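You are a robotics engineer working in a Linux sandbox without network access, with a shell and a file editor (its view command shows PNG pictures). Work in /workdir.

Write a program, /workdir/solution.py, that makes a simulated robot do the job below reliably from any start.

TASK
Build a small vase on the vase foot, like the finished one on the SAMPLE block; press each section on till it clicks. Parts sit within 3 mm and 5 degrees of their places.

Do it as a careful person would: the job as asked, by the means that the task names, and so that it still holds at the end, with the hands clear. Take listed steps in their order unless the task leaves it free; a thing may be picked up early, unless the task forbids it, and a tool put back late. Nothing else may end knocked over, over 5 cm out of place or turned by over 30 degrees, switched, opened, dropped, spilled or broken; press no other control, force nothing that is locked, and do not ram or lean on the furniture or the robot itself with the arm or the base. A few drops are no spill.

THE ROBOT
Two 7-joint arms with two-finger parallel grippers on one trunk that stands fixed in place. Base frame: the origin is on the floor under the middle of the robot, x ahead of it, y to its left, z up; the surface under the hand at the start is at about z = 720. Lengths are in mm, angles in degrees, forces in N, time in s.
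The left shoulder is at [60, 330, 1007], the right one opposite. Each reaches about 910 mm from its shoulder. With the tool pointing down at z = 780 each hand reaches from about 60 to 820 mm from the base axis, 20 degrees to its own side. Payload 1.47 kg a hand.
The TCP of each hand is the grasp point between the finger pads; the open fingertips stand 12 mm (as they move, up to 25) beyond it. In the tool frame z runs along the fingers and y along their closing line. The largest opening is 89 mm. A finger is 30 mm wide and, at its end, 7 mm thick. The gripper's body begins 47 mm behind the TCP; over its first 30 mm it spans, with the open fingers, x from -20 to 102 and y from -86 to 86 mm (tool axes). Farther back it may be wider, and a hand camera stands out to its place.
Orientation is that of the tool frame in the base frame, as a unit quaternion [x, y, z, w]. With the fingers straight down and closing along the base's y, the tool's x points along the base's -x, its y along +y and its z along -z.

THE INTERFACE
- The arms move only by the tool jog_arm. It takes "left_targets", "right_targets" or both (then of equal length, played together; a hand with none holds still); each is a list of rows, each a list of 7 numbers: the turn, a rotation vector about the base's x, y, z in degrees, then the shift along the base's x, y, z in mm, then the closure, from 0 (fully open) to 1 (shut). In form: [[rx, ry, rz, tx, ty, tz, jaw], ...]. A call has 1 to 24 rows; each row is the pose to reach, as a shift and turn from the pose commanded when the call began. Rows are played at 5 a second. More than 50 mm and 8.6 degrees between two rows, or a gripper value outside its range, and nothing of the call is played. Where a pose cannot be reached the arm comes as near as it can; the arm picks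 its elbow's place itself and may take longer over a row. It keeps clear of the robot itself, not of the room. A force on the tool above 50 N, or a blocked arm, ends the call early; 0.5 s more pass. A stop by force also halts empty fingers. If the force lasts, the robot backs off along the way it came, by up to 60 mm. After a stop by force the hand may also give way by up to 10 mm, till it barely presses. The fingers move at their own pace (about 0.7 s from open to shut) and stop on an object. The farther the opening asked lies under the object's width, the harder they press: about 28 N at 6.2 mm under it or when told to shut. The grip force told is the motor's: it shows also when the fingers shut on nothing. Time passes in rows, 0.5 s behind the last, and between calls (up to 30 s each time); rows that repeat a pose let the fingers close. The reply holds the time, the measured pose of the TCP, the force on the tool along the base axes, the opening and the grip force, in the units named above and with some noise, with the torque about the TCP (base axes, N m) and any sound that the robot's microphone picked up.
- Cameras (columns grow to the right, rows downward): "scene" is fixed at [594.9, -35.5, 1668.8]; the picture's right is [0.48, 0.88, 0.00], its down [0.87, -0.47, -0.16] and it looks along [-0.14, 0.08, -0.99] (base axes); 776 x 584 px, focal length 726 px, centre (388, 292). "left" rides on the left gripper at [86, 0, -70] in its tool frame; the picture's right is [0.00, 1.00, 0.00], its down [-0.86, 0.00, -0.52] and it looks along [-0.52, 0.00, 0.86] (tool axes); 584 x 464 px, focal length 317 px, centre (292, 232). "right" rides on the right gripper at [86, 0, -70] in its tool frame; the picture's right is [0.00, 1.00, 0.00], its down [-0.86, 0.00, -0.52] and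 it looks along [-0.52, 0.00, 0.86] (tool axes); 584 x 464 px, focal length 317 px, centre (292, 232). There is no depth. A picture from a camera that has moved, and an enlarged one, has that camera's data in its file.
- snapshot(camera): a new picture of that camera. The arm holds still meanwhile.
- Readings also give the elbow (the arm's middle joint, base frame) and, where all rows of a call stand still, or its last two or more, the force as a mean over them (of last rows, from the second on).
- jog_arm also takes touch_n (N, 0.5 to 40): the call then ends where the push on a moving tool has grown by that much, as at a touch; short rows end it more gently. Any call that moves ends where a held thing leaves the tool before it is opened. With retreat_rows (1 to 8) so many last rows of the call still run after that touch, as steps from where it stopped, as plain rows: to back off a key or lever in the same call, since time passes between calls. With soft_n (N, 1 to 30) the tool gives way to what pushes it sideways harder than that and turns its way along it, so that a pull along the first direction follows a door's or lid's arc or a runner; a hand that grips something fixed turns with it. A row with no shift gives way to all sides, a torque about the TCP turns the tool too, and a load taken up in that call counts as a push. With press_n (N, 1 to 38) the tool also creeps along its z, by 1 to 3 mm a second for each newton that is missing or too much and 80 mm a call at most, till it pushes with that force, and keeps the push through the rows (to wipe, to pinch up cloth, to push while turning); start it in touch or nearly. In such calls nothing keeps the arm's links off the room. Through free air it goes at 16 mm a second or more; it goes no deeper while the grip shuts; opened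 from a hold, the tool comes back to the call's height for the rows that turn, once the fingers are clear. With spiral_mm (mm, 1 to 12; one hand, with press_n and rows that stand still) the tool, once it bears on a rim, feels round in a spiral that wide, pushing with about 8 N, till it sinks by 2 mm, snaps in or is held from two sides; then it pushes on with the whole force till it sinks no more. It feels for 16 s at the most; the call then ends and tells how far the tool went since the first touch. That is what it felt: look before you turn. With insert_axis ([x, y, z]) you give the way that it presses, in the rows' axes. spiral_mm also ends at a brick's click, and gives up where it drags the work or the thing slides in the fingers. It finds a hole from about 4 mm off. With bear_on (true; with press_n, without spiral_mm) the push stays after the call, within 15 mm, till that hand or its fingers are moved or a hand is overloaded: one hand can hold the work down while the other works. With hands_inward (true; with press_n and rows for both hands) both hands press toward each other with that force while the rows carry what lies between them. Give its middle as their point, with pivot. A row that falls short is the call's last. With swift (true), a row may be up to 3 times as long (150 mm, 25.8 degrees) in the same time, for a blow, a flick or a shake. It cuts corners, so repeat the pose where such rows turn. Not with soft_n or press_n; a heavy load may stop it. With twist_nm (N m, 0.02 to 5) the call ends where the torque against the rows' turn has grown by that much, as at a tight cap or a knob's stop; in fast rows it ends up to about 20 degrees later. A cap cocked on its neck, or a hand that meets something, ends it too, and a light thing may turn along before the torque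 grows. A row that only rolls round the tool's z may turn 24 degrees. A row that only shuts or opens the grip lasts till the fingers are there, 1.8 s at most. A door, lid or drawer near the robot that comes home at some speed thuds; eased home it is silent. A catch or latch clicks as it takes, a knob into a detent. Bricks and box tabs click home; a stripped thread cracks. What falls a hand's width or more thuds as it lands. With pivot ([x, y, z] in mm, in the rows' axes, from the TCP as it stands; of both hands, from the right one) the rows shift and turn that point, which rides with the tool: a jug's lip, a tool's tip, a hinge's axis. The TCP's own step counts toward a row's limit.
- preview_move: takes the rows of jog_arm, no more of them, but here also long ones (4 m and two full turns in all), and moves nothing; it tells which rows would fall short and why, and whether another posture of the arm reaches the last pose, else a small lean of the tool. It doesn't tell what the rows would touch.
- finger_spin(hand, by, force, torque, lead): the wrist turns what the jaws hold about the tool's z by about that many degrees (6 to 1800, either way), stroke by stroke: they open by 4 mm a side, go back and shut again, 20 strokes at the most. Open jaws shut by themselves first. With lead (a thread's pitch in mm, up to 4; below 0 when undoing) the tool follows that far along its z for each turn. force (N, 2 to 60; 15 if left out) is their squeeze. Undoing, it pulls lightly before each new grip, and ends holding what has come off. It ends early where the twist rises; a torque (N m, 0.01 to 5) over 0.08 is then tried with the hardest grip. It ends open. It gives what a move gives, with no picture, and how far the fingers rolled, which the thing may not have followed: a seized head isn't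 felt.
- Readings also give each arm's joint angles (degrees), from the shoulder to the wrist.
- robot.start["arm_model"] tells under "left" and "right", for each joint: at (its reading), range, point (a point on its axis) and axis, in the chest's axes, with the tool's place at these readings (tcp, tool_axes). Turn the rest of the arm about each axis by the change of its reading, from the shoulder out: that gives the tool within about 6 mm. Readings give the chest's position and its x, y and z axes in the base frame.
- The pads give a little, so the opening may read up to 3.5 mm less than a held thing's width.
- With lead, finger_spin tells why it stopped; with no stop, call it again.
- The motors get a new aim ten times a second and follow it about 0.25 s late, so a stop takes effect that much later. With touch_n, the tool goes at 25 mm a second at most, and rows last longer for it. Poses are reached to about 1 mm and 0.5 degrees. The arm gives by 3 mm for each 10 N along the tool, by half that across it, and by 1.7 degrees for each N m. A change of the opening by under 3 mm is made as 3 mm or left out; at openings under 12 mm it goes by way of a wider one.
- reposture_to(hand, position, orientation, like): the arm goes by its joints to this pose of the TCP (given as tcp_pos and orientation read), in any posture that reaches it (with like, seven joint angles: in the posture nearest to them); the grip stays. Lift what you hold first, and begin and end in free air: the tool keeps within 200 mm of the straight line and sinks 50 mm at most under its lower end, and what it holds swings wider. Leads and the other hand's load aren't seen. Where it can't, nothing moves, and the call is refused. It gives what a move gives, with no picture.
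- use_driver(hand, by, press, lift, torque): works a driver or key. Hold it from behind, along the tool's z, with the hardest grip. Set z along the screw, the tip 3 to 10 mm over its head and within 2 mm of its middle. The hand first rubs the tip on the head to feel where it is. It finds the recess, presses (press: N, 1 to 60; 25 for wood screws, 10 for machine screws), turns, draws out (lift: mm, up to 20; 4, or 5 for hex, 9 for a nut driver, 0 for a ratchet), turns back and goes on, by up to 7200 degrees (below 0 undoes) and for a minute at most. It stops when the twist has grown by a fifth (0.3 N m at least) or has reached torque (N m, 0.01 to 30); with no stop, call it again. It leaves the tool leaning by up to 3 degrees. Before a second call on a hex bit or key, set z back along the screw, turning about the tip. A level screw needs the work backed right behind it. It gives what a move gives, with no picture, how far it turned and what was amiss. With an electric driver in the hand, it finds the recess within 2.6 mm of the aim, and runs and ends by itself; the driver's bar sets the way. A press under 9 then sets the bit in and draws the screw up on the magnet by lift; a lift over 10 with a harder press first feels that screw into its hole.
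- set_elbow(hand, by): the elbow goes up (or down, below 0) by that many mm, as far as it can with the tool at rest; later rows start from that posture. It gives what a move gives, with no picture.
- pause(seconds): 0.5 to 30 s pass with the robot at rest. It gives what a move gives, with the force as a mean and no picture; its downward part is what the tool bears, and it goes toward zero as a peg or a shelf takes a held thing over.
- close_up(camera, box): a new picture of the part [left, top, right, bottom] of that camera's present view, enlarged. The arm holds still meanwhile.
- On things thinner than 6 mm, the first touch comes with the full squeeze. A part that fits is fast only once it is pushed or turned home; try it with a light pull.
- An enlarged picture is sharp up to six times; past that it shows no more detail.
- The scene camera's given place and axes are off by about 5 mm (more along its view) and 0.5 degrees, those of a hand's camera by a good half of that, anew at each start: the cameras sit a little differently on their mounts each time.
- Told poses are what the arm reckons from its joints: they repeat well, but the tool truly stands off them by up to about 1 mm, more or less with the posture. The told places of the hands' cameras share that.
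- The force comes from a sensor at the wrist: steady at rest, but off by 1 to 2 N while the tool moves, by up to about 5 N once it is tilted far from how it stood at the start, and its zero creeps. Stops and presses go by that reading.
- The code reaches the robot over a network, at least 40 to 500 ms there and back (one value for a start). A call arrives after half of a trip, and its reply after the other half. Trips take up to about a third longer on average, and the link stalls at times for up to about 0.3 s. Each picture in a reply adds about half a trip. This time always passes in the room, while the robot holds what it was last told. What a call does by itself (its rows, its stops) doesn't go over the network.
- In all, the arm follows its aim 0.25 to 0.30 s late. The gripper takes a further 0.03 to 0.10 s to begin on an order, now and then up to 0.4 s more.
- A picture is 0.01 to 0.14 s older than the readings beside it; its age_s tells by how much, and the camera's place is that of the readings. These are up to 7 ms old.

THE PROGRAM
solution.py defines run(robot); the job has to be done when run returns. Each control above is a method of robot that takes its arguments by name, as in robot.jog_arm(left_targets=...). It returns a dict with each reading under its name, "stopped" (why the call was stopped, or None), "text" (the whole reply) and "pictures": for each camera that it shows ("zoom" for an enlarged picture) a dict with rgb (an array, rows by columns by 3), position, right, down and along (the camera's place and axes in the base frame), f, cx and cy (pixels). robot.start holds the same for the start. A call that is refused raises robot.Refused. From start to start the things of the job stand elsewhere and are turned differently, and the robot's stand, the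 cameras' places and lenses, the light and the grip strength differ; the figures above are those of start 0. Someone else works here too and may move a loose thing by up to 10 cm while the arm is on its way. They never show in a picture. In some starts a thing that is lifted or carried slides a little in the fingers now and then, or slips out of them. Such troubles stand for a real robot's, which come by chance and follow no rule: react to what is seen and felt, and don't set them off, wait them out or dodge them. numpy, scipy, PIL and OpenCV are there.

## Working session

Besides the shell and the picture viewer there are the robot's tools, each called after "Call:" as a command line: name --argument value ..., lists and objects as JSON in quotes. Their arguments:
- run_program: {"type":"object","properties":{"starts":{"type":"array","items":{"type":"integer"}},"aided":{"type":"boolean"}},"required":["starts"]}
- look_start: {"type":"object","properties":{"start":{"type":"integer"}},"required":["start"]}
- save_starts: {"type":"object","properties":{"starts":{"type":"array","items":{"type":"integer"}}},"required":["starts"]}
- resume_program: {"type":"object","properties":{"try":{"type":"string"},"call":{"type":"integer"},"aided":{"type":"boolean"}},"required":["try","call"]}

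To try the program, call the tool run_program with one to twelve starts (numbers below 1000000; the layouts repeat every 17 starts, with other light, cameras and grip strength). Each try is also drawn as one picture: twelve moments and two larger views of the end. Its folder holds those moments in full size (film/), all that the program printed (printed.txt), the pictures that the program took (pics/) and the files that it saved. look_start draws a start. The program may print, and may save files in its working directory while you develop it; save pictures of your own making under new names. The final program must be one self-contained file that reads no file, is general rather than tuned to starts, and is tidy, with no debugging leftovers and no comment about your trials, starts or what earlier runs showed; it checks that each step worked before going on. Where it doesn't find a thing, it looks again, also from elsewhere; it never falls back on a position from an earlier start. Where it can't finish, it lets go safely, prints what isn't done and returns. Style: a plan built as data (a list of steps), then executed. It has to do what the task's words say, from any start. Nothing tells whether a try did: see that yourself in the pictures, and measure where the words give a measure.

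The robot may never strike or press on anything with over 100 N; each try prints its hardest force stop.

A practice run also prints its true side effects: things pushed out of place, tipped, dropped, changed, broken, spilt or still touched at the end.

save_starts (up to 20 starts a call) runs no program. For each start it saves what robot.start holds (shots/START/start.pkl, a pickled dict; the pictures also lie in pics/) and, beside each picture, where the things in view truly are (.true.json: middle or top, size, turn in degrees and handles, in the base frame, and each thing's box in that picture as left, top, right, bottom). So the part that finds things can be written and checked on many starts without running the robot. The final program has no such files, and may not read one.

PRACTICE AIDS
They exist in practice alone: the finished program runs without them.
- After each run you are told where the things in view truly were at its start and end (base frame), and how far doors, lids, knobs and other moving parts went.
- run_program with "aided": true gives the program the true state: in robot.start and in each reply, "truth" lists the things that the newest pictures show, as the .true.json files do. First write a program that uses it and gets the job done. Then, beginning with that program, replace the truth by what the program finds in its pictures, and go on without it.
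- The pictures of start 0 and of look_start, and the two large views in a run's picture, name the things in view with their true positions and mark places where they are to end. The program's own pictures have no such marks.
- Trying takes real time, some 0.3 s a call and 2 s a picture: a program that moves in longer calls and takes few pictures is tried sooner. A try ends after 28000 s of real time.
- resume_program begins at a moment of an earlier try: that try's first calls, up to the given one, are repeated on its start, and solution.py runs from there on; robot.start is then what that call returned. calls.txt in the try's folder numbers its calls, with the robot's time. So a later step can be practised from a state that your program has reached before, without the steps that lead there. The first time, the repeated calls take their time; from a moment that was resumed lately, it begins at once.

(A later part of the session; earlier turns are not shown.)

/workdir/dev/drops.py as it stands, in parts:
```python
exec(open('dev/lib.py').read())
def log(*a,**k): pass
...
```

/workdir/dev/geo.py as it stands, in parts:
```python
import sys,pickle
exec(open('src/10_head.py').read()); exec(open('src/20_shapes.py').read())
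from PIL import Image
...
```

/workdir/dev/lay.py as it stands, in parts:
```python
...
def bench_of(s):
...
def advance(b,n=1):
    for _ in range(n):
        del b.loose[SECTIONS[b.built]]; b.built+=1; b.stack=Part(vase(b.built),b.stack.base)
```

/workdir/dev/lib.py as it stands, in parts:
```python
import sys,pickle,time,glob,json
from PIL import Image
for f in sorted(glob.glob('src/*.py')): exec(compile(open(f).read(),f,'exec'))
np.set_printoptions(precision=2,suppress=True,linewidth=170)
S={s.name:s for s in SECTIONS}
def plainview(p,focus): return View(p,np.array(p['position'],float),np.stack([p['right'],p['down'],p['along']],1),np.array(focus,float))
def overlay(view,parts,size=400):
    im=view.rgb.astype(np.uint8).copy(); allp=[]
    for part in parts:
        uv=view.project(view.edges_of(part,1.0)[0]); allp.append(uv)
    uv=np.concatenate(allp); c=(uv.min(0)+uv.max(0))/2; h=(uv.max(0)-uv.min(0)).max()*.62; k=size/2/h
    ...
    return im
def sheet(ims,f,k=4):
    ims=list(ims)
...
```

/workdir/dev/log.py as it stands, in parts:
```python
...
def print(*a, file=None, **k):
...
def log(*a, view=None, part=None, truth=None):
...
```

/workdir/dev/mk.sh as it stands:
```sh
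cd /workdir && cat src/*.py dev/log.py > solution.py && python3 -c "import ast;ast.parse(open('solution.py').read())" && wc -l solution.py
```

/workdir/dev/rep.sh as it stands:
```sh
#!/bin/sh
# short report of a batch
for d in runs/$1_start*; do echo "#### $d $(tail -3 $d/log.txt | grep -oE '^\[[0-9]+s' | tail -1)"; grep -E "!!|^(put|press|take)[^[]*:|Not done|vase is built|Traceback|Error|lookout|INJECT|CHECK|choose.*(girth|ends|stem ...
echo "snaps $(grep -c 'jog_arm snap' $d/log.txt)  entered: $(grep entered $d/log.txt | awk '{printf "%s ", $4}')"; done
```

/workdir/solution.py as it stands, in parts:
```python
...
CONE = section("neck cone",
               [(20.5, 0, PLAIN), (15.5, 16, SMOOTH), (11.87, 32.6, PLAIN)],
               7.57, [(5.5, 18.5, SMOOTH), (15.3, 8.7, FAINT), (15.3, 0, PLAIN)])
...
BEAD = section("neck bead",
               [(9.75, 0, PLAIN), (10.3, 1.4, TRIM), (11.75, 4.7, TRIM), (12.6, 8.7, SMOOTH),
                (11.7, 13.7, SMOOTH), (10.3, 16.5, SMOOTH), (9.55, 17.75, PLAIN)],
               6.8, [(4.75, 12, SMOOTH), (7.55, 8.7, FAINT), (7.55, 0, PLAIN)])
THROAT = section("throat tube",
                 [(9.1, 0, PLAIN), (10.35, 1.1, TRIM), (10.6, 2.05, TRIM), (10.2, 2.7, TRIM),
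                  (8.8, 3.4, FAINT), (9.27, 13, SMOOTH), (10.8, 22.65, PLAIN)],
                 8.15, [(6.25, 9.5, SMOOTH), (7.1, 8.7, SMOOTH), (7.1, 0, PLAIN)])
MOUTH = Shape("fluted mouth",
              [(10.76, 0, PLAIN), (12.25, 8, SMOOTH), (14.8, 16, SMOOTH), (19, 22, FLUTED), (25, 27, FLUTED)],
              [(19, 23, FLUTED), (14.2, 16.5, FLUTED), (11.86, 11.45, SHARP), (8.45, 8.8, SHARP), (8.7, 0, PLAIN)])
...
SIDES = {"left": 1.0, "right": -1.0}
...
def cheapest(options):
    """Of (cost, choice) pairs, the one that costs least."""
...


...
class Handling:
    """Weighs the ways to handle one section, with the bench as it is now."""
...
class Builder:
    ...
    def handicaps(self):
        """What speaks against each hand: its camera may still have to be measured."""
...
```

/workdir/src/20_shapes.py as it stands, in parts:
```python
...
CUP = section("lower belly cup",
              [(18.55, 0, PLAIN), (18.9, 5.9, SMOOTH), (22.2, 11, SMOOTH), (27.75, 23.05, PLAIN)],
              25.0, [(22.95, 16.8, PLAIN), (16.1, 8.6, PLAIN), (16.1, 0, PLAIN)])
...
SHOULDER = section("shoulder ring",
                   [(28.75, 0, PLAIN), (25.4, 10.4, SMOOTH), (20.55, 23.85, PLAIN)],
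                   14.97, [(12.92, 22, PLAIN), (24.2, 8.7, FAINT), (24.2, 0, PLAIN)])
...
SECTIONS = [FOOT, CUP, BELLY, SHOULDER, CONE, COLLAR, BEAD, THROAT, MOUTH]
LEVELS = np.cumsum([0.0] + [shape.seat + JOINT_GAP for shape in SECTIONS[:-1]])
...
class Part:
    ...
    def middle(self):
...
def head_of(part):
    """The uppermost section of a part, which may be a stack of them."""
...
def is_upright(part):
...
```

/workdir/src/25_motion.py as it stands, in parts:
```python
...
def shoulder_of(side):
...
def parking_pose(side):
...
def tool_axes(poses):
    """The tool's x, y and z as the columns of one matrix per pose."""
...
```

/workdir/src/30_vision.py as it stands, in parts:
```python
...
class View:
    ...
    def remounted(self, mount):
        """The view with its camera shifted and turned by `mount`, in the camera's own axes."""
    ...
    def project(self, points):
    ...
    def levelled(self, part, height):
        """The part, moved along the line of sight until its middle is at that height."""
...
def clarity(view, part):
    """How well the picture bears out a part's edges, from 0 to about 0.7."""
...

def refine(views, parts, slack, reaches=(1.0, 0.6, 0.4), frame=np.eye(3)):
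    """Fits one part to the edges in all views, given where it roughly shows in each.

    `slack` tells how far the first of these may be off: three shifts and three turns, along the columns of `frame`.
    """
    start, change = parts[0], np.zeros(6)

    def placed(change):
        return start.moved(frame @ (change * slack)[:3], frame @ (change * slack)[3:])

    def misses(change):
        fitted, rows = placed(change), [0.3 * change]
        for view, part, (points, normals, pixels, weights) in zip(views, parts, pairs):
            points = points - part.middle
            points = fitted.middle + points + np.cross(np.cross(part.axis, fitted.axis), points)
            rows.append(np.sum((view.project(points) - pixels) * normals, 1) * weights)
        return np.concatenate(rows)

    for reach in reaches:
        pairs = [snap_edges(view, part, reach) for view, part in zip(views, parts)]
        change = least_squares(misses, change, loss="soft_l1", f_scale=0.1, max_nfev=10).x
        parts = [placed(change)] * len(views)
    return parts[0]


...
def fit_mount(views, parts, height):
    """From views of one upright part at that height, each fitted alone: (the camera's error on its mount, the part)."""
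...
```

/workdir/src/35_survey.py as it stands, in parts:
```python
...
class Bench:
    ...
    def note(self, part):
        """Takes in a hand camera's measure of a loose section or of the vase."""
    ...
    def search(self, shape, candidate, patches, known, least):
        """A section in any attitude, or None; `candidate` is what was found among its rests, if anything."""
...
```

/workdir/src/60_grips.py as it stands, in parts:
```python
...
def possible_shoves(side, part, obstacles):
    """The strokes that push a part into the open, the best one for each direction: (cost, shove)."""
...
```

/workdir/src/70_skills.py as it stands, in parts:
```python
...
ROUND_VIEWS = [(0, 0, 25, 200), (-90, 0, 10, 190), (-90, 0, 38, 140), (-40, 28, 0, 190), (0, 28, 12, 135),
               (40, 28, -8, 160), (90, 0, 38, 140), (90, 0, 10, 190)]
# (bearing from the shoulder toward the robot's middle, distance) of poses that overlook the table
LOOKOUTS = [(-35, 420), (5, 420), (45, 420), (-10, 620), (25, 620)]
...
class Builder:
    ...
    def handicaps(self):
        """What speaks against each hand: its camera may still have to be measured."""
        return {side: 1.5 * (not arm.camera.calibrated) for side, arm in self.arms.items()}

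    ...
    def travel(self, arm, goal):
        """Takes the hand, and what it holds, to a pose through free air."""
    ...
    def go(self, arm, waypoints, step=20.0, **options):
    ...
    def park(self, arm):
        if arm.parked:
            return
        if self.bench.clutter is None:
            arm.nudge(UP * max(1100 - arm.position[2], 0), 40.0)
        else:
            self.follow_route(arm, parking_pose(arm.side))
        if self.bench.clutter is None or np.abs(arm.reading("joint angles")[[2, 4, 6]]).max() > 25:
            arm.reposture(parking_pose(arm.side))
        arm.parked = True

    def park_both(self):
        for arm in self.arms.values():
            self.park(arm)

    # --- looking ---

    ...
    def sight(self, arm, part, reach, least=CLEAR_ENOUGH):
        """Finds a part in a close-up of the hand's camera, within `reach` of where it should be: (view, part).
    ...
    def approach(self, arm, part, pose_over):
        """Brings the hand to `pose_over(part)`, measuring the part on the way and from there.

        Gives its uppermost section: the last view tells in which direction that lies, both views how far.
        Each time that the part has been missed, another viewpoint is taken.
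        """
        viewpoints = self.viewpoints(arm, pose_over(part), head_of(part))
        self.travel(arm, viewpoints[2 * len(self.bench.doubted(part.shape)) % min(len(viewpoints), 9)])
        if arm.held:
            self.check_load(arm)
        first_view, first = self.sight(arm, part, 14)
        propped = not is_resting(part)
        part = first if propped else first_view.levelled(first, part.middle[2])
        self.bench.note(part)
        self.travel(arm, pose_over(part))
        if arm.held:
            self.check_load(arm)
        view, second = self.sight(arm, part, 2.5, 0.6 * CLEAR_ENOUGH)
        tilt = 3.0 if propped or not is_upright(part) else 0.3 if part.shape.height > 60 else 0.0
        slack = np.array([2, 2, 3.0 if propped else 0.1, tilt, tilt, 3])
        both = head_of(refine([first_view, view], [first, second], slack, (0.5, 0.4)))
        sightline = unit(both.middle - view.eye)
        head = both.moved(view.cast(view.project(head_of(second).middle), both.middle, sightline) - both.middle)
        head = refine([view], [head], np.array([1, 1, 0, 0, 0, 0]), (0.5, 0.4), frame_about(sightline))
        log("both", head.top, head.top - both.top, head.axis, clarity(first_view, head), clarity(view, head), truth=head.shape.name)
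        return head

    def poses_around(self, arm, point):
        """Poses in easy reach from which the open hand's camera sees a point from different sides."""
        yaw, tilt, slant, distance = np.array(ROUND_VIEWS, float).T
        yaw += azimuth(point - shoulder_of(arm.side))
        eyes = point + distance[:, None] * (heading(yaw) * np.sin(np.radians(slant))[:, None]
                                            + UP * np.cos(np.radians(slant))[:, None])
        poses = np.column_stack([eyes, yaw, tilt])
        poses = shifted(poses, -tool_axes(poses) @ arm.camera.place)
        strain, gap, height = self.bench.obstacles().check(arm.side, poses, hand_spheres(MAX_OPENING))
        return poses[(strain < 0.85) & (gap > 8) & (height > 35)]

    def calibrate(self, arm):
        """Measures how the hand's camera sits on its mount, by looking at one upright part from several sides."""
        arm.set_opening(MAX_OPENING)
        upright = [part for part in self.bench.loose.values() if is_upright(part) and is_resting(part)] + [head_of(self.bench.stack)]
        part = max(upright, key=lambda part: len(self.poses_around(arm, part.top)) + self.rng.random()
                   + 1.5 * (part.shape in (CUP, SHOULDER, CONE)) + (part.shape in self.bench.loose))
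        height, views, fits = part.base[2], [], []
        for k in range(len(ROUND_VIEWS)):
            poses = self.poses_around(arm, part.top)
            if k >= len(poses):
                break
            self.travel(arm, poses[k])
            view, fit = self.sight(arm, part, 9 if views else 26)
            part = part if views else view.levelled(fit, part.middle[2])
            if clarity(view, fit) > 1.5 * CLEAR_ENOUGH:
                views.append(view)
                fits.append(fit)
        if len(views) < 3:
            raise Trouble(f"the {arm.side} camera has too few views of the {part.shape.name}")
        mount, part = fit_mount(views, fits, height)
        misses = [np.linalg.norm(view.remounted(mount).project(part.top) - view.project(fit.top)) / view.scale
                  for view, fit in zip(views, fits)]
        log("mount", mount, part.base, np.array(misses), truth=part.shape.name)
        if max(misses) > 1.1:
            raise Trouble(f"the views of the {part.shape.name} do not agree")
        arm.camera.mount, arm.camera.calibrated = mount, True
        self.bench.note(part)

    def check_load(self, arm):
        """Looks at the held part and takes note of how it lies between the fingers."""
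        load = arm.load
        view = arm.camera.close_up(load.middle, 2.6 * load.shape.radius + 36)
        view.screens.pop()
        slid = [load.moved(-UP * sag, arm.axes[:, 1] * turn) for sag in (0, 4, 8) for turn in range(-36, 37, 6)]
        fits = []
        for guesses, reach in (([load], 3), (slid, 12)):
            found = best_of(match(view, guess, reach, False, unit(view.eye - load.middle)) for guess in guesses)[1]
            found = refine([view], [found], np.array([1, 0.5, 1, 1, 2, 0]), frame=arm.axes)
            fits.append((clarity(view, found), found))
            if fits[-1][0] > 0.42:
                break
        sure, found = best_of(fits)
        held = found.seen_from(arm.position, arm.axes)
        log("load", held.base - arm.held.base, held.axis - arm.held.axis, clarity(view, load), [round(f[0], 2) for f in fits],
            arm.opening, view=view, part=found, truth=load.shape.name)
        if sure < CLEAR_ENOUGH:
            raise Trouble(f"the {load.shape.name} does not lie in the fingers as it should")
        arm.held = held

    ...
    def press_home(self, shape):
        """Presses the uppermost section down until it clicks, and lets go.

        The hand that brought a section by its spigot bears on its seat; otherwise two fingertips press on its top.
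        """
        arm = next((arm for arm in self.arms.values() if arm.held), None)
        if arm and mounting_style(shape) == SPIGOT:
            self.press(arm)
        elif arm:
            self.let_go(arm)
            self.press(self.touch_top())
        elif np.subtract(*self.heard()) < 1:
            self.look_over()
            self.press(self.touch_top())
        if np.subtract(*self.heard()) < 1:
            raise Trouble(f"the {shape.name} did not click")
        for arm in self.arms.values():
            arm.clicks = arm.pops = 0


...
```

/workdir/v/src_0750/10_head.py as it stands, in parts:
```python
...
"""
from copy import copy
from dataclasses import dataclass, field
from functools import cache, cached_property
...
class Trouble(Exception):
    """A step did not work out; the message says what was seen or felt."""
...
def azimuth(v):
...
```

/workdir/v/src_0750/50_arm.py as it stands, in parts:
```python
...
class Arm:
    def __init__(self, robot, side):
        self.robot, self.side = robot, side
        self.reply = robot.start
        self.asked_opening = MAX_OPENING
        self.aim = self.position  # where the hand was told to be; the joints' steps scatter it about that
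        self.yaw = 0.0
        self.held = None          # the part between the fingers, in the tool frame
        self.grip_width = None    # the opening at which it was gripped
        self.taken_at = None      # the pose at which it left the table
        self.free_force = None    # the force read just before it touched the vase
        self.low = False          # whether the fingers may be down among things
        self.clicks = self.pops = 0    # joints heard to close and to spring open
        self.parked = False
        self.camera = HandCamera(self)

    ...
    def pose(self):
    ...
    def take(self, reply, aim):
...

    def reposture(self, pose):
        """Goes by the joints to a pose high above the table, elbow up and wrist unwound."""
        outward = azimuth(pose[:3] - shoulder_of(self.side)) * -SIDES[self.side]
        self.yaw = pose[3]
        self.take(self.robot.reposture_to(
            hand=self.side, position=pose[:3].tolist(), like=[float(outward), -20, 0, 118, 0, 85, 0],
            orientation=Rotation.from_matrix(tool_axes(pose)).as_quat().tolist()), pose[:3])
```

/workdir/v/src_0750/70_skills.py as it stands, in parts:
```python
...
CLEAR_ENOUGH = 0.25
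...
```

```bash
cd /workdir && cat > v/st.py <<'EOF'
exec(open('dev/lib.py').read())
import re
rows=[]
for f in sorted(sum([glob.glob(f'runs/{n}_*/log.txt') for n in sys.argv[1:]],[])):
    L=open(f).read().split('\n'); k=None; tilt=None; both=None
    for l in L:
        m=re.search(r'===== put on the (.*) \d',l)
        if m: k=SECTIONS.index(S[m[1]]); tilt=None
        if '] yaw ' in l: tilt=float(l.replace(']',' ').split()[-1])
        if '] both ' in l and tilt is not None:
            a=re.findall(r'\[([^\]]*)\]',l); both=[np.array(x.split(),float) for x in a[1:4]]
        if '] entered ' in l and both is not None:
            d=float(l.split()[3]); nominal=720+LEVELS[k-1]+SECTIONS[k-1].height
            rows.append((k,tilt,both[0][2]-nominal,np.degrees(np.hypot(*both[2][:2])),d,f[5:16]))
for k in range(1,9):
    print(SECTIONS[k].name)
    print('   '+'; '.join(f't{r[1]:.0f} dz{r[2]:+.1f} a{r[3]:.1f} d{r[4]:.1f}' for r in rows if r[0]==k))
EOF
python v/st.py 020 022
```

```text
lower belly cup
   t0 dz+0.1 a0.0 d6.9; t69 dz-0.3 a0.0 d6.4; t0 dz+0.8 a0.0 d1.5; t0 dz+0.8 a0.0 d6.8
belly ring
   t-0 dz-0.5 a0.0 d6.4; t12 dz-0.5 a0.0 d6.5; t12 dz+0.0 a0.0 d-0.1; t12 dz+0.0 a0.0 d6.5
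shoulder ring
   t0 dz-0.6 a0.0 d6.0; t-0 dz-0.2 a0.0 d6.4; t0 dz+0.5 a0.6 d6.6
neck cone
   t0 dz-0.1 a0.0 d6.6; t28 dz-0.1 a0.0 d6.0; t105 dz+3.4 a3.1 d3.1; t105 dz+3.4 a3.1 d3.5; t105 dz+2.3 a1.7 d9.1
neck collar
   t12 dz-0.9 a0.0 d5.2; t-0 dz-0.5 a0.0 d6.0; t-0 dz+0.5 a0.6 d6.7
neck bead
   t0 dz-0.2 a0.0 d6.7; t98 dz+0.2 a0.0 d7.1; t99 dz+2.2 a0.6 d2.2; t99 dz+2.2 a0.6 d2.3; t72 dz-0.2 a0.0 d6.6
throat tube
   t0 dz-0.1 a0.0 d6.8; t87 dz-0.4 a0.0 d6.5; t87 dz-1.1 a0.6 d5.9
fluted mouth
   t0 dz-0.1 a0.0 d6.9; t63 dz+0.6 a0.0 d7.8; t12 dz-0.4 a0.0 d6.4
```

```bash
cd /workdir && python - <<'EOF'
p='src/30_vision.py'; s=open(p).read()
s=s.replace('''def refine(views, parts, slack, reaches=(1.0, 0.6, 0.4), frame=np.eye(3)):
    """Fits one part to the edges in all views, given where it roughly shows in each.

    `slack` tells how far the first of these may be off: three shifts and three turns, along the columns of `frame`.
    """
    start, change = parts[0], np.zeros(6)
''','''def refine(views, parts, slack, reaches=(1.0, 0.6, 0.4), frame=np.eye(3), start=None):
    """Fits one part to the edges in all views, given where it roughly shows in each.

    `slack` tells how far `start`, or else the first of these, is likely off: three shifts and three turns, along the
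    columns of `frame`.  It is moved by three times that at the most.
    """
    start, change = start or parts[0], np.zeros(6)
''')
s=s.replace('''least_squares(misses, change, loss="soft_l1", f_scale=0.1, max_nfev=10).x''','''least_squares(misses, change, bounds=(-3, 3), loss="soft_l1", f_scale=0.1, max_nfev=10).x''')
open(p,'w').write(s)
p='src/70_skills.py'; s=open(p).read()
s=s.replace('''        tilt = 3.0 if propped or not is_upright(part) else 0.3 if part.shape.height > 60 else 0.0
        slack = np.array([2, 2, 3.0 if propped else 0.1, tilt, tilt, 3])
        both = head_of(refine([first_view, view], [first, second], slack, (0.5, 0.4)))
''','''        tilt = 3.0 if propped or not is_upright(part) else 0.2 if part.shape.height > 60 else 0.0
        slack = np.array([2, 2, 3.0 if propped else 0.3, tilt, tilt, 3])
        both = head_of(refine([first_view, view], [first, second], slack, (0.5, 0.4), start=part))
''')
open(p,'w').write(s)
EOF
grep -n "levelled" src/70_skills.py; grep -E "\] (sight|both)" runs/022_start4[235]/log.txt | grep -A2 -E "sight (throat|neck bead|neck cone|fluted)" | grep -E "both" | sed -E 's/ +/ /g' | cut -c17-170 | head -30
```

```text
123:            guesses = [view.levelled(guess, guess.middle[2] + rise).moved(0, UP * turn) for rise in rises for turn in turns]
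169:        part = first if propped else first_view.levelled(first, part.middle[2])
208:            part = part if views else view.levelled(fit, part.middle[2])
/log.txt:[241s c156] both [468.7 85.79 760.14] [-0.01 -0.09 0. ] [0. 0. 1.] 0.55 0.55 TRUE [469.0, 86.0, 740.0] 0
/log.txt:[295s c175] both [469.77 93.89 760.17] [-0. 0.17 -0. ] [0. 0. 1.] 0.46 0.54 TRUE [470.0, 93.0, 740.0] 0
/log.txt:[355s c216] both [550.48 44.76 856.74] [-0. -0.21 -0.05] [0. 0. 1.] 0.32 0.18 TRUE [551.0, 44.0, 837.0] 0
/log.txt:[394s c238] both [589.33 -39.57 744.81] [-0.03 -0.07 -0.05] [0. 0. 1.] 0.52 0.59 TRUE [589.0, -40.0, 733.0] 0
/log.txt:[444s c266] both [426.1 -81.41 730.97] [ 0.02 0.04 -0.03] [1. 0.04 0.05] 0.47 0.47 TRUE [411.0, -82.0, 730.0] 87
/log.txt:[487s c286] both [366. -65.93 731.51] [-0.01 0.11 -0.03] [-0.98 0.17 0.05] 0.42 0.51 TRUE [381.0, -69.0, 730.0] 86
/log.txt:[528s c305] both [390.17 -69.95 750.8 ] [ 0.06 -0.03 -0.04] [0. 0. 1.] 0.5 0.56 TRUE [390.0, -70.0, 735.0] 0
/log.txt:[540s c315] both [551.29 44.99 893.13] [0.21 0.52 0.04] [0. 0. 1.] 0.15 0.48 TRUE [551.0, 44.0, 880.0] 0
/log.txt:[569s c332] both [520.9 167.2 746.24] [ 0.06 0.14 -0. ] [0. 0. 1.] 0.56 0.54 TRUE [521.0, 167.0, 734.0] 0
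/log.txt:[580s c342] both [551.08 44.3 915.85] [-0. 0.04 0.01] [0. 0. 1.] 0.48 0.46 TRUE [551.0, 44.0, 901.0] 0
/log.txt:[593s c350] both [551.13 44.62 935.89] [-0.01 0.24 0.1 ] [ 0. -0. 1.] 0.44 0.47 TRUE [551.0, 44.0, 923.0] 0
/log.txt:[571s c301] both [810.99 123.64 761.76] [-0.05 0.31 0.01] [0. 0. 1.] 0.28 0.54 TRUE [811.0, 123.0, 740.0] 0
/log.txt:[642s c347] both [ 625.99 -154.73 857.11] [-0.03 0.38 -0.05] [-0. -0. 1.] 0.21 0.31 TRUE [626.0, -155.0, 837.0] 0
/log.txt:[681s c371] both [716.91 -24.52 746.49] [-0.04 0.07 0.02] [0. 0. 1.] 0.48 0.57 TRUE [716.0, -25.0, 733.0] 0
/log.txt:[742s c393] both [706.9 -12.13 724.99] [-0. -0.03 0.01] [-0.76 -0.49 -0.42] 0.48 0.47 TRUE [717.0, -6.0, 731.0] 114
/log.txt:[807s c416] both [606.63 17.18 729.27] [-0.03 -0.05 0.02] [-0.53 0.83 -0.15] 0.49 0.51 TRUE [613.0, 7.0, 731.0] 99
/log.txt:[879s c450] both [703.76 -94.11 730.63] [ 0.13 -0.01 0.01] [-0.98 0.16 0.06] 0.39 0.45 TRUE [719.0, -97.0, 730.0] 86
/log.txt:[927s c472] both [640.74 -6.67 731.27] [-0.06 0.12 -0.02] [0.78 0.62 0.05] 0.21 0.48 TRUE [629.0, -17.0, 731.0] 86
/log.txt:[944s c483] both [ 627.33 -154.83 892.81] [ 0.11 0.17 -0.06] [ 0. -0. 1.] 0.34 0.47 TRUE [627.0, -154.0, 880.0] 0
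/log.txt:[979s c503] both [764.28 200.96 747.39] [0.09 0.11 0.02] [0. 0. 1.] 0.55 0.62 TRUE [765.0, 201.0, 734.0] 0
/log.txt:[1026s c524] both [749.68 79.02 720.25] [-0.17 0.01 -0.02] [ 0.01 0. -1. ] 0.45 0.47 TRUE [749.0, 79.0, 734.0] 180
/log.txt:[1102s c551] both [620.71 -7.18 742.39] [-0.06 0.06 0.06] [ 0.6 -0.66 0.45] 0.41 0.5 TRUE [613.0, 1.0, 736.0] 63
/log.txt:[1119s c561] both [ 626.55 -153.97 916.57] [-0.08 0.11 -0.02] [ 0. -0. 1.] 0.42 0.44 TRUE [627.0, -154.0, 900.0] 0
/log.txt:[1147s c572] both [ 626.8 -154.21 936.05] [-0.08 -0.07 0.06] [-0. 0. 1.] 0.57 0.47 TRUE [627.0, -154.0, 923.0] 0
/log.txt:[386s c186] both [710.99 33.64 760.03] [ 0.09 0.05 -0.03] [0. 0. 1.] 0.33 0.52 TRUE [712.0, 34.0, 740.0] 0
/log.txt:[441s c209] both [427.6 -98.49 729.07] [ 0.12 0.16 -0.06] [ 0.97 -0.05 -0.23] 0.35 0.51 TRUE [409.0, -97.0, 735.0] 105
/log.txt:[503s c232] both [598.13 24.27 728.61] [ 0.08 0.08 -0.02] [ 0.82 -0.51 -0.26] 0.47 0.54 TRUE [582.0, 34.0, 735.0] 105
/log.txt:[615s c287] both [ 464.26 -191.24 858.14] [0.11 0.11 0.01] [-0.01 0. 1. ] 0.37 0.31 TRUE [464.0, -191.0, 837.0] 0
/log.txt:[672s c312] both [526.59 -31.54 746.22] [0.34 0.47 0.02] [0. 0. 1.] 0.16 0.54 TRUE [527.0, -31.0, 733.0] 0
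/log.txt:[739s c334] both [491.56 -82.23 725.73] [ 0. 0.15 -0.09] [ 0.73 0.56 -0.39] 0.37 0.49 TRUE [483.0, -88.0, 731.0] 114
```

```bash
cd /workdir && cat > dev/x8.py <<'EOF'

_run1 = _run
def _run(robot):
    due = [CONE, BEAD, THROAT, MOUTH]
    best_move = Handling.best_move
    def forced(h, part, bound=np.inf):
        if part.shape in due:
            cost, shove = cheapest(o for side in SIDES if not h.handicaps[side] for o in possible_shoves(side, part, h.obstacles))
            if shove:
                due.remove(part.shape); log('FORCED shove', part.shape.name, part.middle, part.lean)
                return cost, shove
        return best_move(h, part, bound)
    Handling.best_move = forced
    _run1(robot)
EOF
cat src/*.py dev/log.py dev/x7.py dev/x8.py > solution.py; python -c "import ast;ast.parse(open('solution.py').read())"
```

```text
(no output)
```

Call:
run_program --starts '[44,46]' --aided true

```text
start 44: the program ran to its end; ended at 1141 s after 556 calls; force stops 0; side effects: none; picture: runs/023_start44/film.png
truly, at the start (base frame, mm): vase foot middle [528.0, -54.0, 737.0], turned -5.0 degrees; lower belly cup middle [344.0, -84.0, 736.0], turned -12.0 degrees; belly ring middle [782.0, 123.0, 736.0], turned -133.0 degrees; shoulder ring middle [651.0, 13.0, 736.0], turned -109.0 degrees; neck cone middle [697.0, 157.0, 740.0], turned -43.0 degrees; neck collar middle [463.0, -240.0, 733.0], turned -81.0 degrees; neck bead middle [495.0, 35.0, 733.0], turned -89.0 degrees; throat tube middle [459.0, -106.0, 730.0], turned 91.0 degrees; fluted mouth middle [580.0, 163.0, 734.0], turned -9.0 degrees; small sample vase middle [714.0, -49.0, 857.0], turned -135.0 degrees; hammer middle [693.0, -240.0, 736.0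], turned -127.0 degrees; sample block middle [714.0, -49.0, 734.0], turned -135.0 degrees
truly, at the end (base frame, mm): vase foot middle [530.0, -55.0, 737.0], turned -5.0 degrees; lower belly cup middle [530.0, -55.0, 762.0], turned 5.0 degrees; belly ring middle [530.0, -55.0, 785.0], turned -69.0 degrees; shoulder ring middle [530.0, -55.0, 809.0], turned -1.0 degrees; neck cone middle [530.0, -55.0, 837.0], turned 50.0 degrees; neck collar middle [530.0, -55.0, 863.0], turned -66.0 degrees; neck bead middle [530.0, -55.0, 880.0], turned -99.0 degrees; throat tube middle [530.0, -55.0, 901.0], turned 121.0 degrees; fluted mouth middle [530.0, -55.0, 922.0], turned -21.0 degrees
put on the belly ring: the left hand stopped short: INJECTED slip
put on the belly ring: it found no way there; nothing moved
put on the neck cone: the left hand stopped short: INJECTED slip
put on the neck collar: the left hand stopped short: INJECTED slip
put on the neck bead: the left hand stopped short: INJECTED slip
The vase is built; every section clicked.

start 46: the program ran to its end; ended at 681 s after 321 calls; force stops 0; side effects: none; picture: runs/023_start46/film.png
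truly, at the start (base frame, mm): vase foot middle [377.0, 345.0, 737.0], turned -4.0 degrees; lower belly cup middle [282.0, 124.0, 736.0], turned 158.0 degrees; belly ring middle [391.0, 449.0, 736.0], turned -22.0 degrees; shoulder ring middle [414.0, 134.0, 736.0], turned -160.0 degrees; neck cone middle [291.0, 345.0, 740.0], turned -26.0 degrees; neck collar middle [362.0, 220.0, 733.0], turned -48.0 degrees; neck bead middle [362.0, 599.0, 733.0], turned -8.0 degrees; throat tube middle [427.0, 238.0, 730.0], turned -82.0 degrees; fluted mouth middle [295.0, 465.0, 734.0], turned -21.0 degrees; small sample vase middle [540.0, 370.0, 857.0], turned -90.0 degrees; hammer middle [660.0, 220.0, 736.0], turned -82.0 degrees; sample block middle [540.0, 370.0, 734.0], turned -90.0 degrees; spanner middle [620.0, 500.0, 725.0], turned -85.0 degrees; marker pen middle [790.0, 230.0, 729.0], turned -75.0 degrees; ring punch middle [764.0, 460.0, 790.0], turned -90.0 degrees
truly, at the end (base frame, mm): vase foot middle [379.0, 346.0, 737.0], turned -4.0 degrees; lower belly cup middle [379.0, 346.0, 762.0], turned -162.0 degrees; belly ring middle [379.0, 346.0, 785.0], turned -39.0 degrees; shoulder ring middle [379.0, 346.0, 809.0], turned -129.0 degrees; neck cone middle [379.0, 346.0, 837.0], turned -105.0 degrees; neck collar middle [348.0, 209.0, 730.0], turned 29.0 degrees; neck bead middle [362.0, 599.0, 733.0], turned -8.0 degrees; throat tube middle [427.0, 238.0, 730.0], turned -82.0 degrees; fluted mouth middle [295.0, 465.0, 734.0], turned -21.0 degrees
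put on the lower belly cup: the left hand stopped short: INJECTED slip
put on the neck collar: the left hand stopped short: INJECTED slip
put on the neck collar: the right camera has too few views of the neck cone
put on the neck collar: the right camera has too few views of the neck cone
put on the neck collar: the right camera has too few views of the neck cone
put on the neck collar: the right camera has too few views of the neck cone
put on the neck collar: the right camera has too few views of the neck cone
put on the neck collar: the right camera has too few views of the neck cone
put on the neck collar: the right camera has too few views of the neck cone
Not done: put on the neck collar; press home the neck collar; put on the neck bead; press home the neck bead; put on the throat tube; press home the throat tube; put on the fluted mouth; press home the fluted mouth
```

```bash
cd /workdir; dev/rep.sh 023 230 | cut -c1-230; grep -E "FORCED|shoved" runs/023_*/log.txt | cut -c1-150
```

```text
#### runs/023_start44 [1135s
[157s c92] INJECT belly ring [686.56 101.22 786.07]
put on the belly ring: it found no way there; nothing moved
[172s c110] CHECK belly ring true [611.0, 86.0, 736.0] 180 seen (([610., 86., 736.]), 180)
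[172s c110] choose inf None 12.56 ('left', 'girth', ([611.13, 90.85, 748.28, 81.04, -30. ]), None, None)
[244s c137] CHECK belly ring true [376.0, -74.0, 749.0] 96 seen (([376., -74., 749.]), 94)
[463s c237] INJECT neck cone [643.6 89.89 805.37]
[473s c250] CHECK neck cone true [702.0, 84.0, 735.0] 105 seen (([702., 83., 735.]), 105)
[473s c250] choose 7.12 ('left', ([718.56, 59.31, 747.17, -54.82, 0. ])) 2.8 ('left', 'girth', ([690.66, 98.89, 748.86, -54.82, 0. ]), None, None)
[532s c273] CHECK neck cone true [373.0, -76.0, 735.0] 105 seen (([373., -75., 735.]), 105)
[642s c320] INJECT neck collar [ 385.84 -114.24 786.41]
[659s c334] CHECK neck collar true [408.0, -147.0, 733.0] 0 seen (([ 407., -146., 733.]), 0)
[790s c394] INJECT neck bead [474.51 8.66 834.32]
[802s c405] CHECK neck bead true [480.0, 41.0, 733.0] 71 seen (([481., 40., 733.]), 72)
[908s c449] choose inf None 3.55 ('left', 'ends', ([ 463.76, -128.81, 748.14, -100.88, -12. ]), None, None)
The vase is built; every section clicked.
snaps 8  entered: 7.03 6.3 6.3 6.78 6.31 6.06 0.75 0.77 6.88 6.91 
#### runs/023_start46 [667s
[88s c50] INJECT lower belly cup [300.86 190.38 780.49]
[98s c64] CHECK lower belly cup true [287.0, 148.0, 736.0] 0 seen (([287., 148., 736.]), 0)
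[376s c213] INJECT neck collar [340.93 246.28 776.08]
[386s c223] CHECK neck collar true [348.0, 209.0, 730.0] 97 seen (([349., 208., 730.]), 97)
put on the neck collar: the right camera has too few views of the neck cone
[429s c239] CHECK neck collar true [348.0, 209.0, 730.0] 97 seen (([349., 208., 730.]), 97)
put on the neck collar: the right camera has too few views of the neck cone
[470s c253] CHECK neck collar true [348.0, 209.0, 730.0] 97 seen (([349., 208., 730.]), 97)
put on the neck collar: the right camera has too few views of the neck cone
[510s c268] CHECK neck collar true [348.0, 209.0, 730.0] 97 seen (([349., 208., 730.]), 97)
put on the neck collar: the right camera has too few views of the neck cone
[553s c282] CHECK neck collar true [348.0, 209.0, 730.0] 97 seen (([349., 208., 730.]), 97)
put on the neck collar: the right camera has too few views of the neck cone
[594s c297] CHECK neck collar true [348.0, 209.0, 730.0] 97 seen (([349., 208., 730.]), 97)
put on the neck collar: the right camera has too few views of the neck cone
[636s c312] CHECK neck collar true [348.0, 209.0, 730.0] 97 seen (([349., 208., 730.]), 97)
put on the neck collar: the right camera has too few views of the neck cone
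Not done: put on the neck collar; press home the neck collar; put on the neck bead; press home the neck bead; put on the throat tube; press home the throat tube; put on the fluted mouth; press home the fluted mouth
snaps 4  entered: 6.58 6.78 6.48 5.34 
runs/023_start44/log.txt:[399s c211] FORCED shove neck cone [697.31 156.91 740.3 ] 0.0
runs/023_start44/log.txt:[428s c216] shoved [-0.21  0.17 -0.43] [-0.9 -0.1  0.1] None
runs/023_start44/log.txt:[728s c368] FORCED shove neck bead [495.03  35.16 732.88] 0.0
runs/023_start44/log.txt:[755s c373] shoved [ 2.26 -0.11  0.86] [-1.2  0.2  1.8] stopped in row 18 (left hand): the force on the tool changed by as mu
runs/023_start44/log.txt:[866s c435] FORCED shove throat tube [ 457.97 -105.92  730.22] 85.71
runs/023_start44/log.txt:[899s c440] shoved [-0.22 -0.28  0.16] [-1.   0.3  0.9] None
runs/023_start44/log.txt:[1051s c513] FORCED shove fluted mouth [580.77 162.32 733.5 ] 0.0
runs/023_start44/log.txt:[1071s c517] shoved [0.19 0.14 0.05] [-1.  -0.7 -0.3] None
runs/023_start46/log.txt:[266s c158] FORCED shove neck cone [291.82 344.77 740.3 ] 0.0
runs/023_start46/log.txt:[293s c163] shoved [-0.46 -0.31  0.36] [0.9 0.8 1. ] None
```

```bash
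cd /workdir && awk '/^\[(38[0-9]|39[0-9]|4[0-7][0-9])s/' runs/023_start46/log.txt | grep -vE "found|stack [0-9]" | sed -E 's/ +/ /g' | cut -c1-260 | head -24; echo; grep -B6 -A4 "no way there" runs/023_start44/log.txt | cut -c1-200; sed -n 90,100p runs/023_start44/calls.txt
```

```text
[386s c223] search neck collar [((0.49), ([355., 212., 730.]), 97), ((0.35), ([355., 212., 730.]), 97)]
[386s c223] CHECK neck collar true [348.0, 209.0, 730.0] 97 seen (([349., 208., 730.]), 97)
[386s c223] survey [] {'fluted mouth': (([296., 465., 734.]), 0), 'neck bead': (([364., 599., 733.]), 0), 'throat tube': (([427., 237., 730.]), 86), 'neck collar': (([349., 208., 730.]), 97)} [379.66 345.13 720. ]
[386s c223] choose 6.75 ('right', ([358.24, 189.34, 745.85, -63.04, 0. ])) 4.25 None
[412s c227] sight neck cone [378.14 345.79 817.21] [-1.52 0.66 0.21] 0.36 [] #36
[415s c229] sight neck cone [378.84 344.48 818.14] [ 0.71 -1.28 1.14] 0.33 [] #37
[415s c229] ===== put on the neck collar 2
[429s c239] search neck collar [((0.49), ([355., 212., 730.]), 97), ((0.37), ([355., 211., 732.]), 91)]
[429s c239] CHECK neck collar true [348.0, 209.0, 730.0] 97 seen (([349., 208., 730.]), 97)
[429s c239] survey [] {'fluted mouth': (([296., 465., 734.]), 0), 'neck bead': (([364., 599., 733.]), 0), 'throat tube': (([427., 237., 730.]), 86), 'neck collar': (([349., 208., 730.]), 97)} [379.65 345.13 720. ]
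[429s c239] choose 6.75 ('right', ([358.24, 189.34, 745.85, -63. , 0. ])) 4.25 None
[458s c243] sight neck cone [378.6 345.62 817.3 ] [-1.06 0.49 0.3 ] 0.36 [] #38
[461s c245] sight neck cone [378.9 344.52 818.08] [ 0.3 -1.08 1.08] 0.34 [] #39
[461s c245] ===== put on the neck collar 3
[470s c253] search neck collar [((0.49), ([355., 212., 730.]), 97), ((0.4), ([355., 212., 732.]), 91)]
[470s c253] CHECK neck collar true [348.0, 209.0, 730.0] 97 seen (([349., 208., 730.]), 97)
[470s c253] survey [] {'fluted mouth': (([296., 465., 734.]), 0), 'neck bead': (([364., 599., 733.]), 0), 'throat tube': (([427., 237., 730.]), 86), 'neck collar': (([349., 208., 730.]), 97)} [379.65 345.13 720. ]
[470s c253] choose 6.76 ('right', ([358.23, 189.34, 745.85, -63.12, 0. ])) 4.26 None

[151s c89] grip 46.5 47.3 [ 0.48 -0.71  0.67] [0.1 0.2 2. ] 27.8
[153s c90] yaw -84.52 [529.22 -59.61 840.91 -84.52  20.12]
[157s c92] INJECT belly ring [686.56 101.22 786.07]
put on the belly ring: the left hand stopped short: INJECTED slip
[157s c92] ===== put on the belly ring 1
[157s c92] recover 0.0 [690.9  98.5 837.8] [686.56 101.22 786.07]
put on the belly ring: it found no way there; nothing moved
[167s c97] ===== put on the belly ring 2
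[172s c101]    stack 1.22
[172s c110]    found fluted mouth 1.55 0.0
[172s c110]    found neck bead 1.34 0.0
90 152.7 s jog_arm
91 154.6 s jog_arm
92 156.6 s jog_arm
93 158.4 s jog_arm
94 160.0 s jog_arm
95 161.9 s jog_arm
96 166.9 s jog_arm
97 168.4 s jog_arm
98 172.3 s reposture_to
99 172.5 s snapshot
100 173.6 s close_up
```

```bash
cd /workdir && python - <<'EOF'
p='src/70_skills.py'; s=open(p).read()
s=s.replace('''               (40, 28, -8, 160), (90, 0, 38, 140), (90, 0, 10, 190)]
''','''               (40, 28, -8, 160), (90, 0, 38, 140), (90, 0, 10, 190),
               (-35, 50, -22, 190), (0, 50, -30, 150), (35, 50, -22, 190), (0, 40, -22, 230)]
''')
s=s.replace('''        """What speaks against each hand: its camera may still have to be measured."""
        return {side: 1.5 * (not arm.camera.calibrated) for side, arm in self.arms.items()}''','''        """What speaks against each hand: its camera may still have to be measured, or it keeps failing."""
        return {side: 1.5 * (not arm.camera.calibrated) + arm.setbacks ** 2 for side, arm in self.arms.items()}''')
s=s.replace('''            arm.reposture(parking_pose(arm.side))
''','''            if not arm.reposture(parking_pose(arm.side)):
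                self.go(arm, parking_pose(arm.side))
''')
s=s.replace('''        return poses[(strain < 0.85) & (gap > 8) & (height > 35)]
''','''        return poses[(strain < 0.85) & (gap > 8) & (height > 35)][:8]
''')
a=s.index('        part = max(upright, key='); b=s.index('    def check_load')
s=s[:a]+'''        part = max(upright, key=lambda part: len(self.poses_around(arm, part.top)) + (1 + arm.setbacks) * self.rng.random()
                   + 1.5 * (part.shape in (CUP, SHOULDER, CONE)) + (part.shape in self.bench.loose))
        height, sightings = part.base[2], []
        for k in range(len(ROUND_VIEWS)):
            poses = self.poses_around(arm, part.top)
            if k >= len(poses):
                break
            self.travel(arm, poses[k])
            view, fit = self.sight(arm, part, 9 if sightings else 26)
            part = part if sightings else view.levelled(fit, part.middle[2])
            sightings += [(view, fit)] * int(clarity(view, fit) > 1.2 * CLEAR_ENOUGH)
        while len(sightings) >= 3:
            mount, part = fit_mount(*zip(*sightings), height)
            misses = [np.linalg.norm(view.remounted(mount).project(part.top) - view.project(fit.top)) / view.scale
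                      for view, fit in sightings]
            log("mount", mount, part.base, np.array(misses), truth=part.shape.name)
            if max(misses) < 1.1:
                arm.camera.mount, arm.camera.calibrated = mount, True
                return self.bench.note(part)
            del sightings[np.argmax(misses)]
        raise Trouble(f"the {arm.side} camera has too few views of the {part.shape.name} that agree")

'''+s[b:]
s=s.replace('''        for arm in self.arms.values():
            if arm.held:
                log("recover"''','''        for arm in self.arms.values():
            arm.setbacks += not arm.parked
            if arm.held:
                log("recover"''')
s=s.replace("            arm.clicks = arm.pops = 0\n","            arm.clicks = arm.pops = arm.setbacks = 0\n")
open(p,'w').write(s)
p='src/50_arm.py'; s=open(p).read()
s=s.replace('''        self.parked = False
        self.camera''','''        self.setbacks = 0         # how often it has run into trouble with the present section
        self.parked = False
        self.camera''')
a=s.index('    def reposture')
s=s[:a]+'''    def reposture(self, pose):
        """Goes by the joints to a pose high above the table, elbow up and wrist unwound; tells whether it could."""
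        outward = azimuth(pose[:3] - shoulder_of(self.side)) * -SIDES[self.side]
        for _ in range(3):
            with suppress(self.robot.Refused):
                reply = self.robot.reposture_to(
                    hand=self.side, position=pose[:3].tolist(), like=[float(outward), -20, 0, 118, 0, 85, 0],
                    orientation=Rotation.from_matrix(tool_axes(pose)).as_quat().tolist())
                self.yaw = pose[3]
                self.take(reply, pose[:3])
                return True
        return False


'''
open(p,'w').write(s)
p='src/10_head.py'; s=open(p).read()
s=s.replace("from copy import copy\n","from contextlib import suppress\nfrom copy import copy\n")
open(p,'w').write(s)
EOF
cat > v/c1.py <<'EOF'
exec(open('dev/lay.py').read())
class A: pass
for s in range(17):
    b=bench_of(s); row=[]
    for k in range(8):
        for side in SIDES:
            bu=Builder.__new__(Builder); bu.bench=b; a=A(); a.side=side; a.camera=A(); a.camera.place=np.array([86.,0,-70])
            up=[p for p in b.loose.values() if is_upright(p)]+[head_of(b.stack)]
            row.append(max(len(bu.poses_around(a,p.top)) for p in up))
        advance(b)
    print(s,b.stack.base[:2],row[::2],row[1::2])
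EOF
python v/c1.py
```

```text
0 [553. -65.] [8, 8, 8, 8, 8, 8, 8, 8] [8, 8, 8, 8, 8, 8, 8, 8]
1 [412.  36.] [8, 8, 8, 8, 8, 8, 8, 8] [8, 8, 8, 8, 8, 8, 8, 8]
2 [485. -61.] [8, 8, 8, 8, 8, 8, 8, 8] [8, 8, 8, 8, 8, 8, 8, 8]
3 [335. 202.] [8, 8, 6, 6, 6, 5, 5, 5] [8, 8, 8, 8, 8, 8, 8, 8]
4 [757. -33.] [8, 8, 8, 8, 6, 6, 5, 7] [8, 8, 8, 8, 8, 6, 5, 6]
5 [524. -66.] [8, 8, 8, 8, 8, 8, 8, 8] [8, 8, 8, 8, 8, 8, 8, 8]
6 [353. -83.] [8, 8, 8, 8, 8, 8, 8, 8] [8, 8, 8, 8, 8, 7, 8, 8]
7 [568. -88.] [8, 8, 8, 8, 8, 8, 8, 7] [8, 8, 8, 8, 8, 8, 8, 8]
8 [550.  45.] [8, 8, 8, 8, 8, 8, 8, 8] [8, 8, 8, 8, 8, 8, 8, 8]
9 [ 560. -169.] [8, 8, 8, 8, 8, 5, 5, 5] [8, 8, 8, 8, 8, 8, 8, 8]
10 [528. -54.] [8, 8, 8, 8, 8, 8, 8, 8] [8, 8, 8, 8, 8, 8, 8, 8]
11 [ 463. -189.] [8, 8, 8, 8, 8, 8, 8, 8] [8, 8, 8, 8, 8, 8, 8, 8]
12 [377. 345.] [8, 8, 8, 8, 8, 8, 5, 5] [8, 8, 8, 8, 8, 3, 3, 4]
13 [ 591. -148.] [8, 8, 8, 8, 8, 8, 8, 8] [8, 8, 8, 8, 8, 7, 8, 8]
14 [608.  76.] [8, 8, 8, 8, 8, 8, 8, 8] [8, 8, 8, 8, 8, 7, 7, 5]
15 [ 585. -121.] [8, 8, 8, 8, 8, 8, 8, 8] [8, 8, 8, 8, 8, 8, 8, 8]
16 [ 688. -162.] [8, 8, 8, 8, 8, 8, 8, 8] [8, 8, 8, 8, 8, 8, 8, 8]
```

```bash
cd /workdir && sh dev/mk.sh && python -c "import ast;ast.parse(open('solution.py').read())"; cp -r src v/src_1000
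```

```text
2103 solution.py
```

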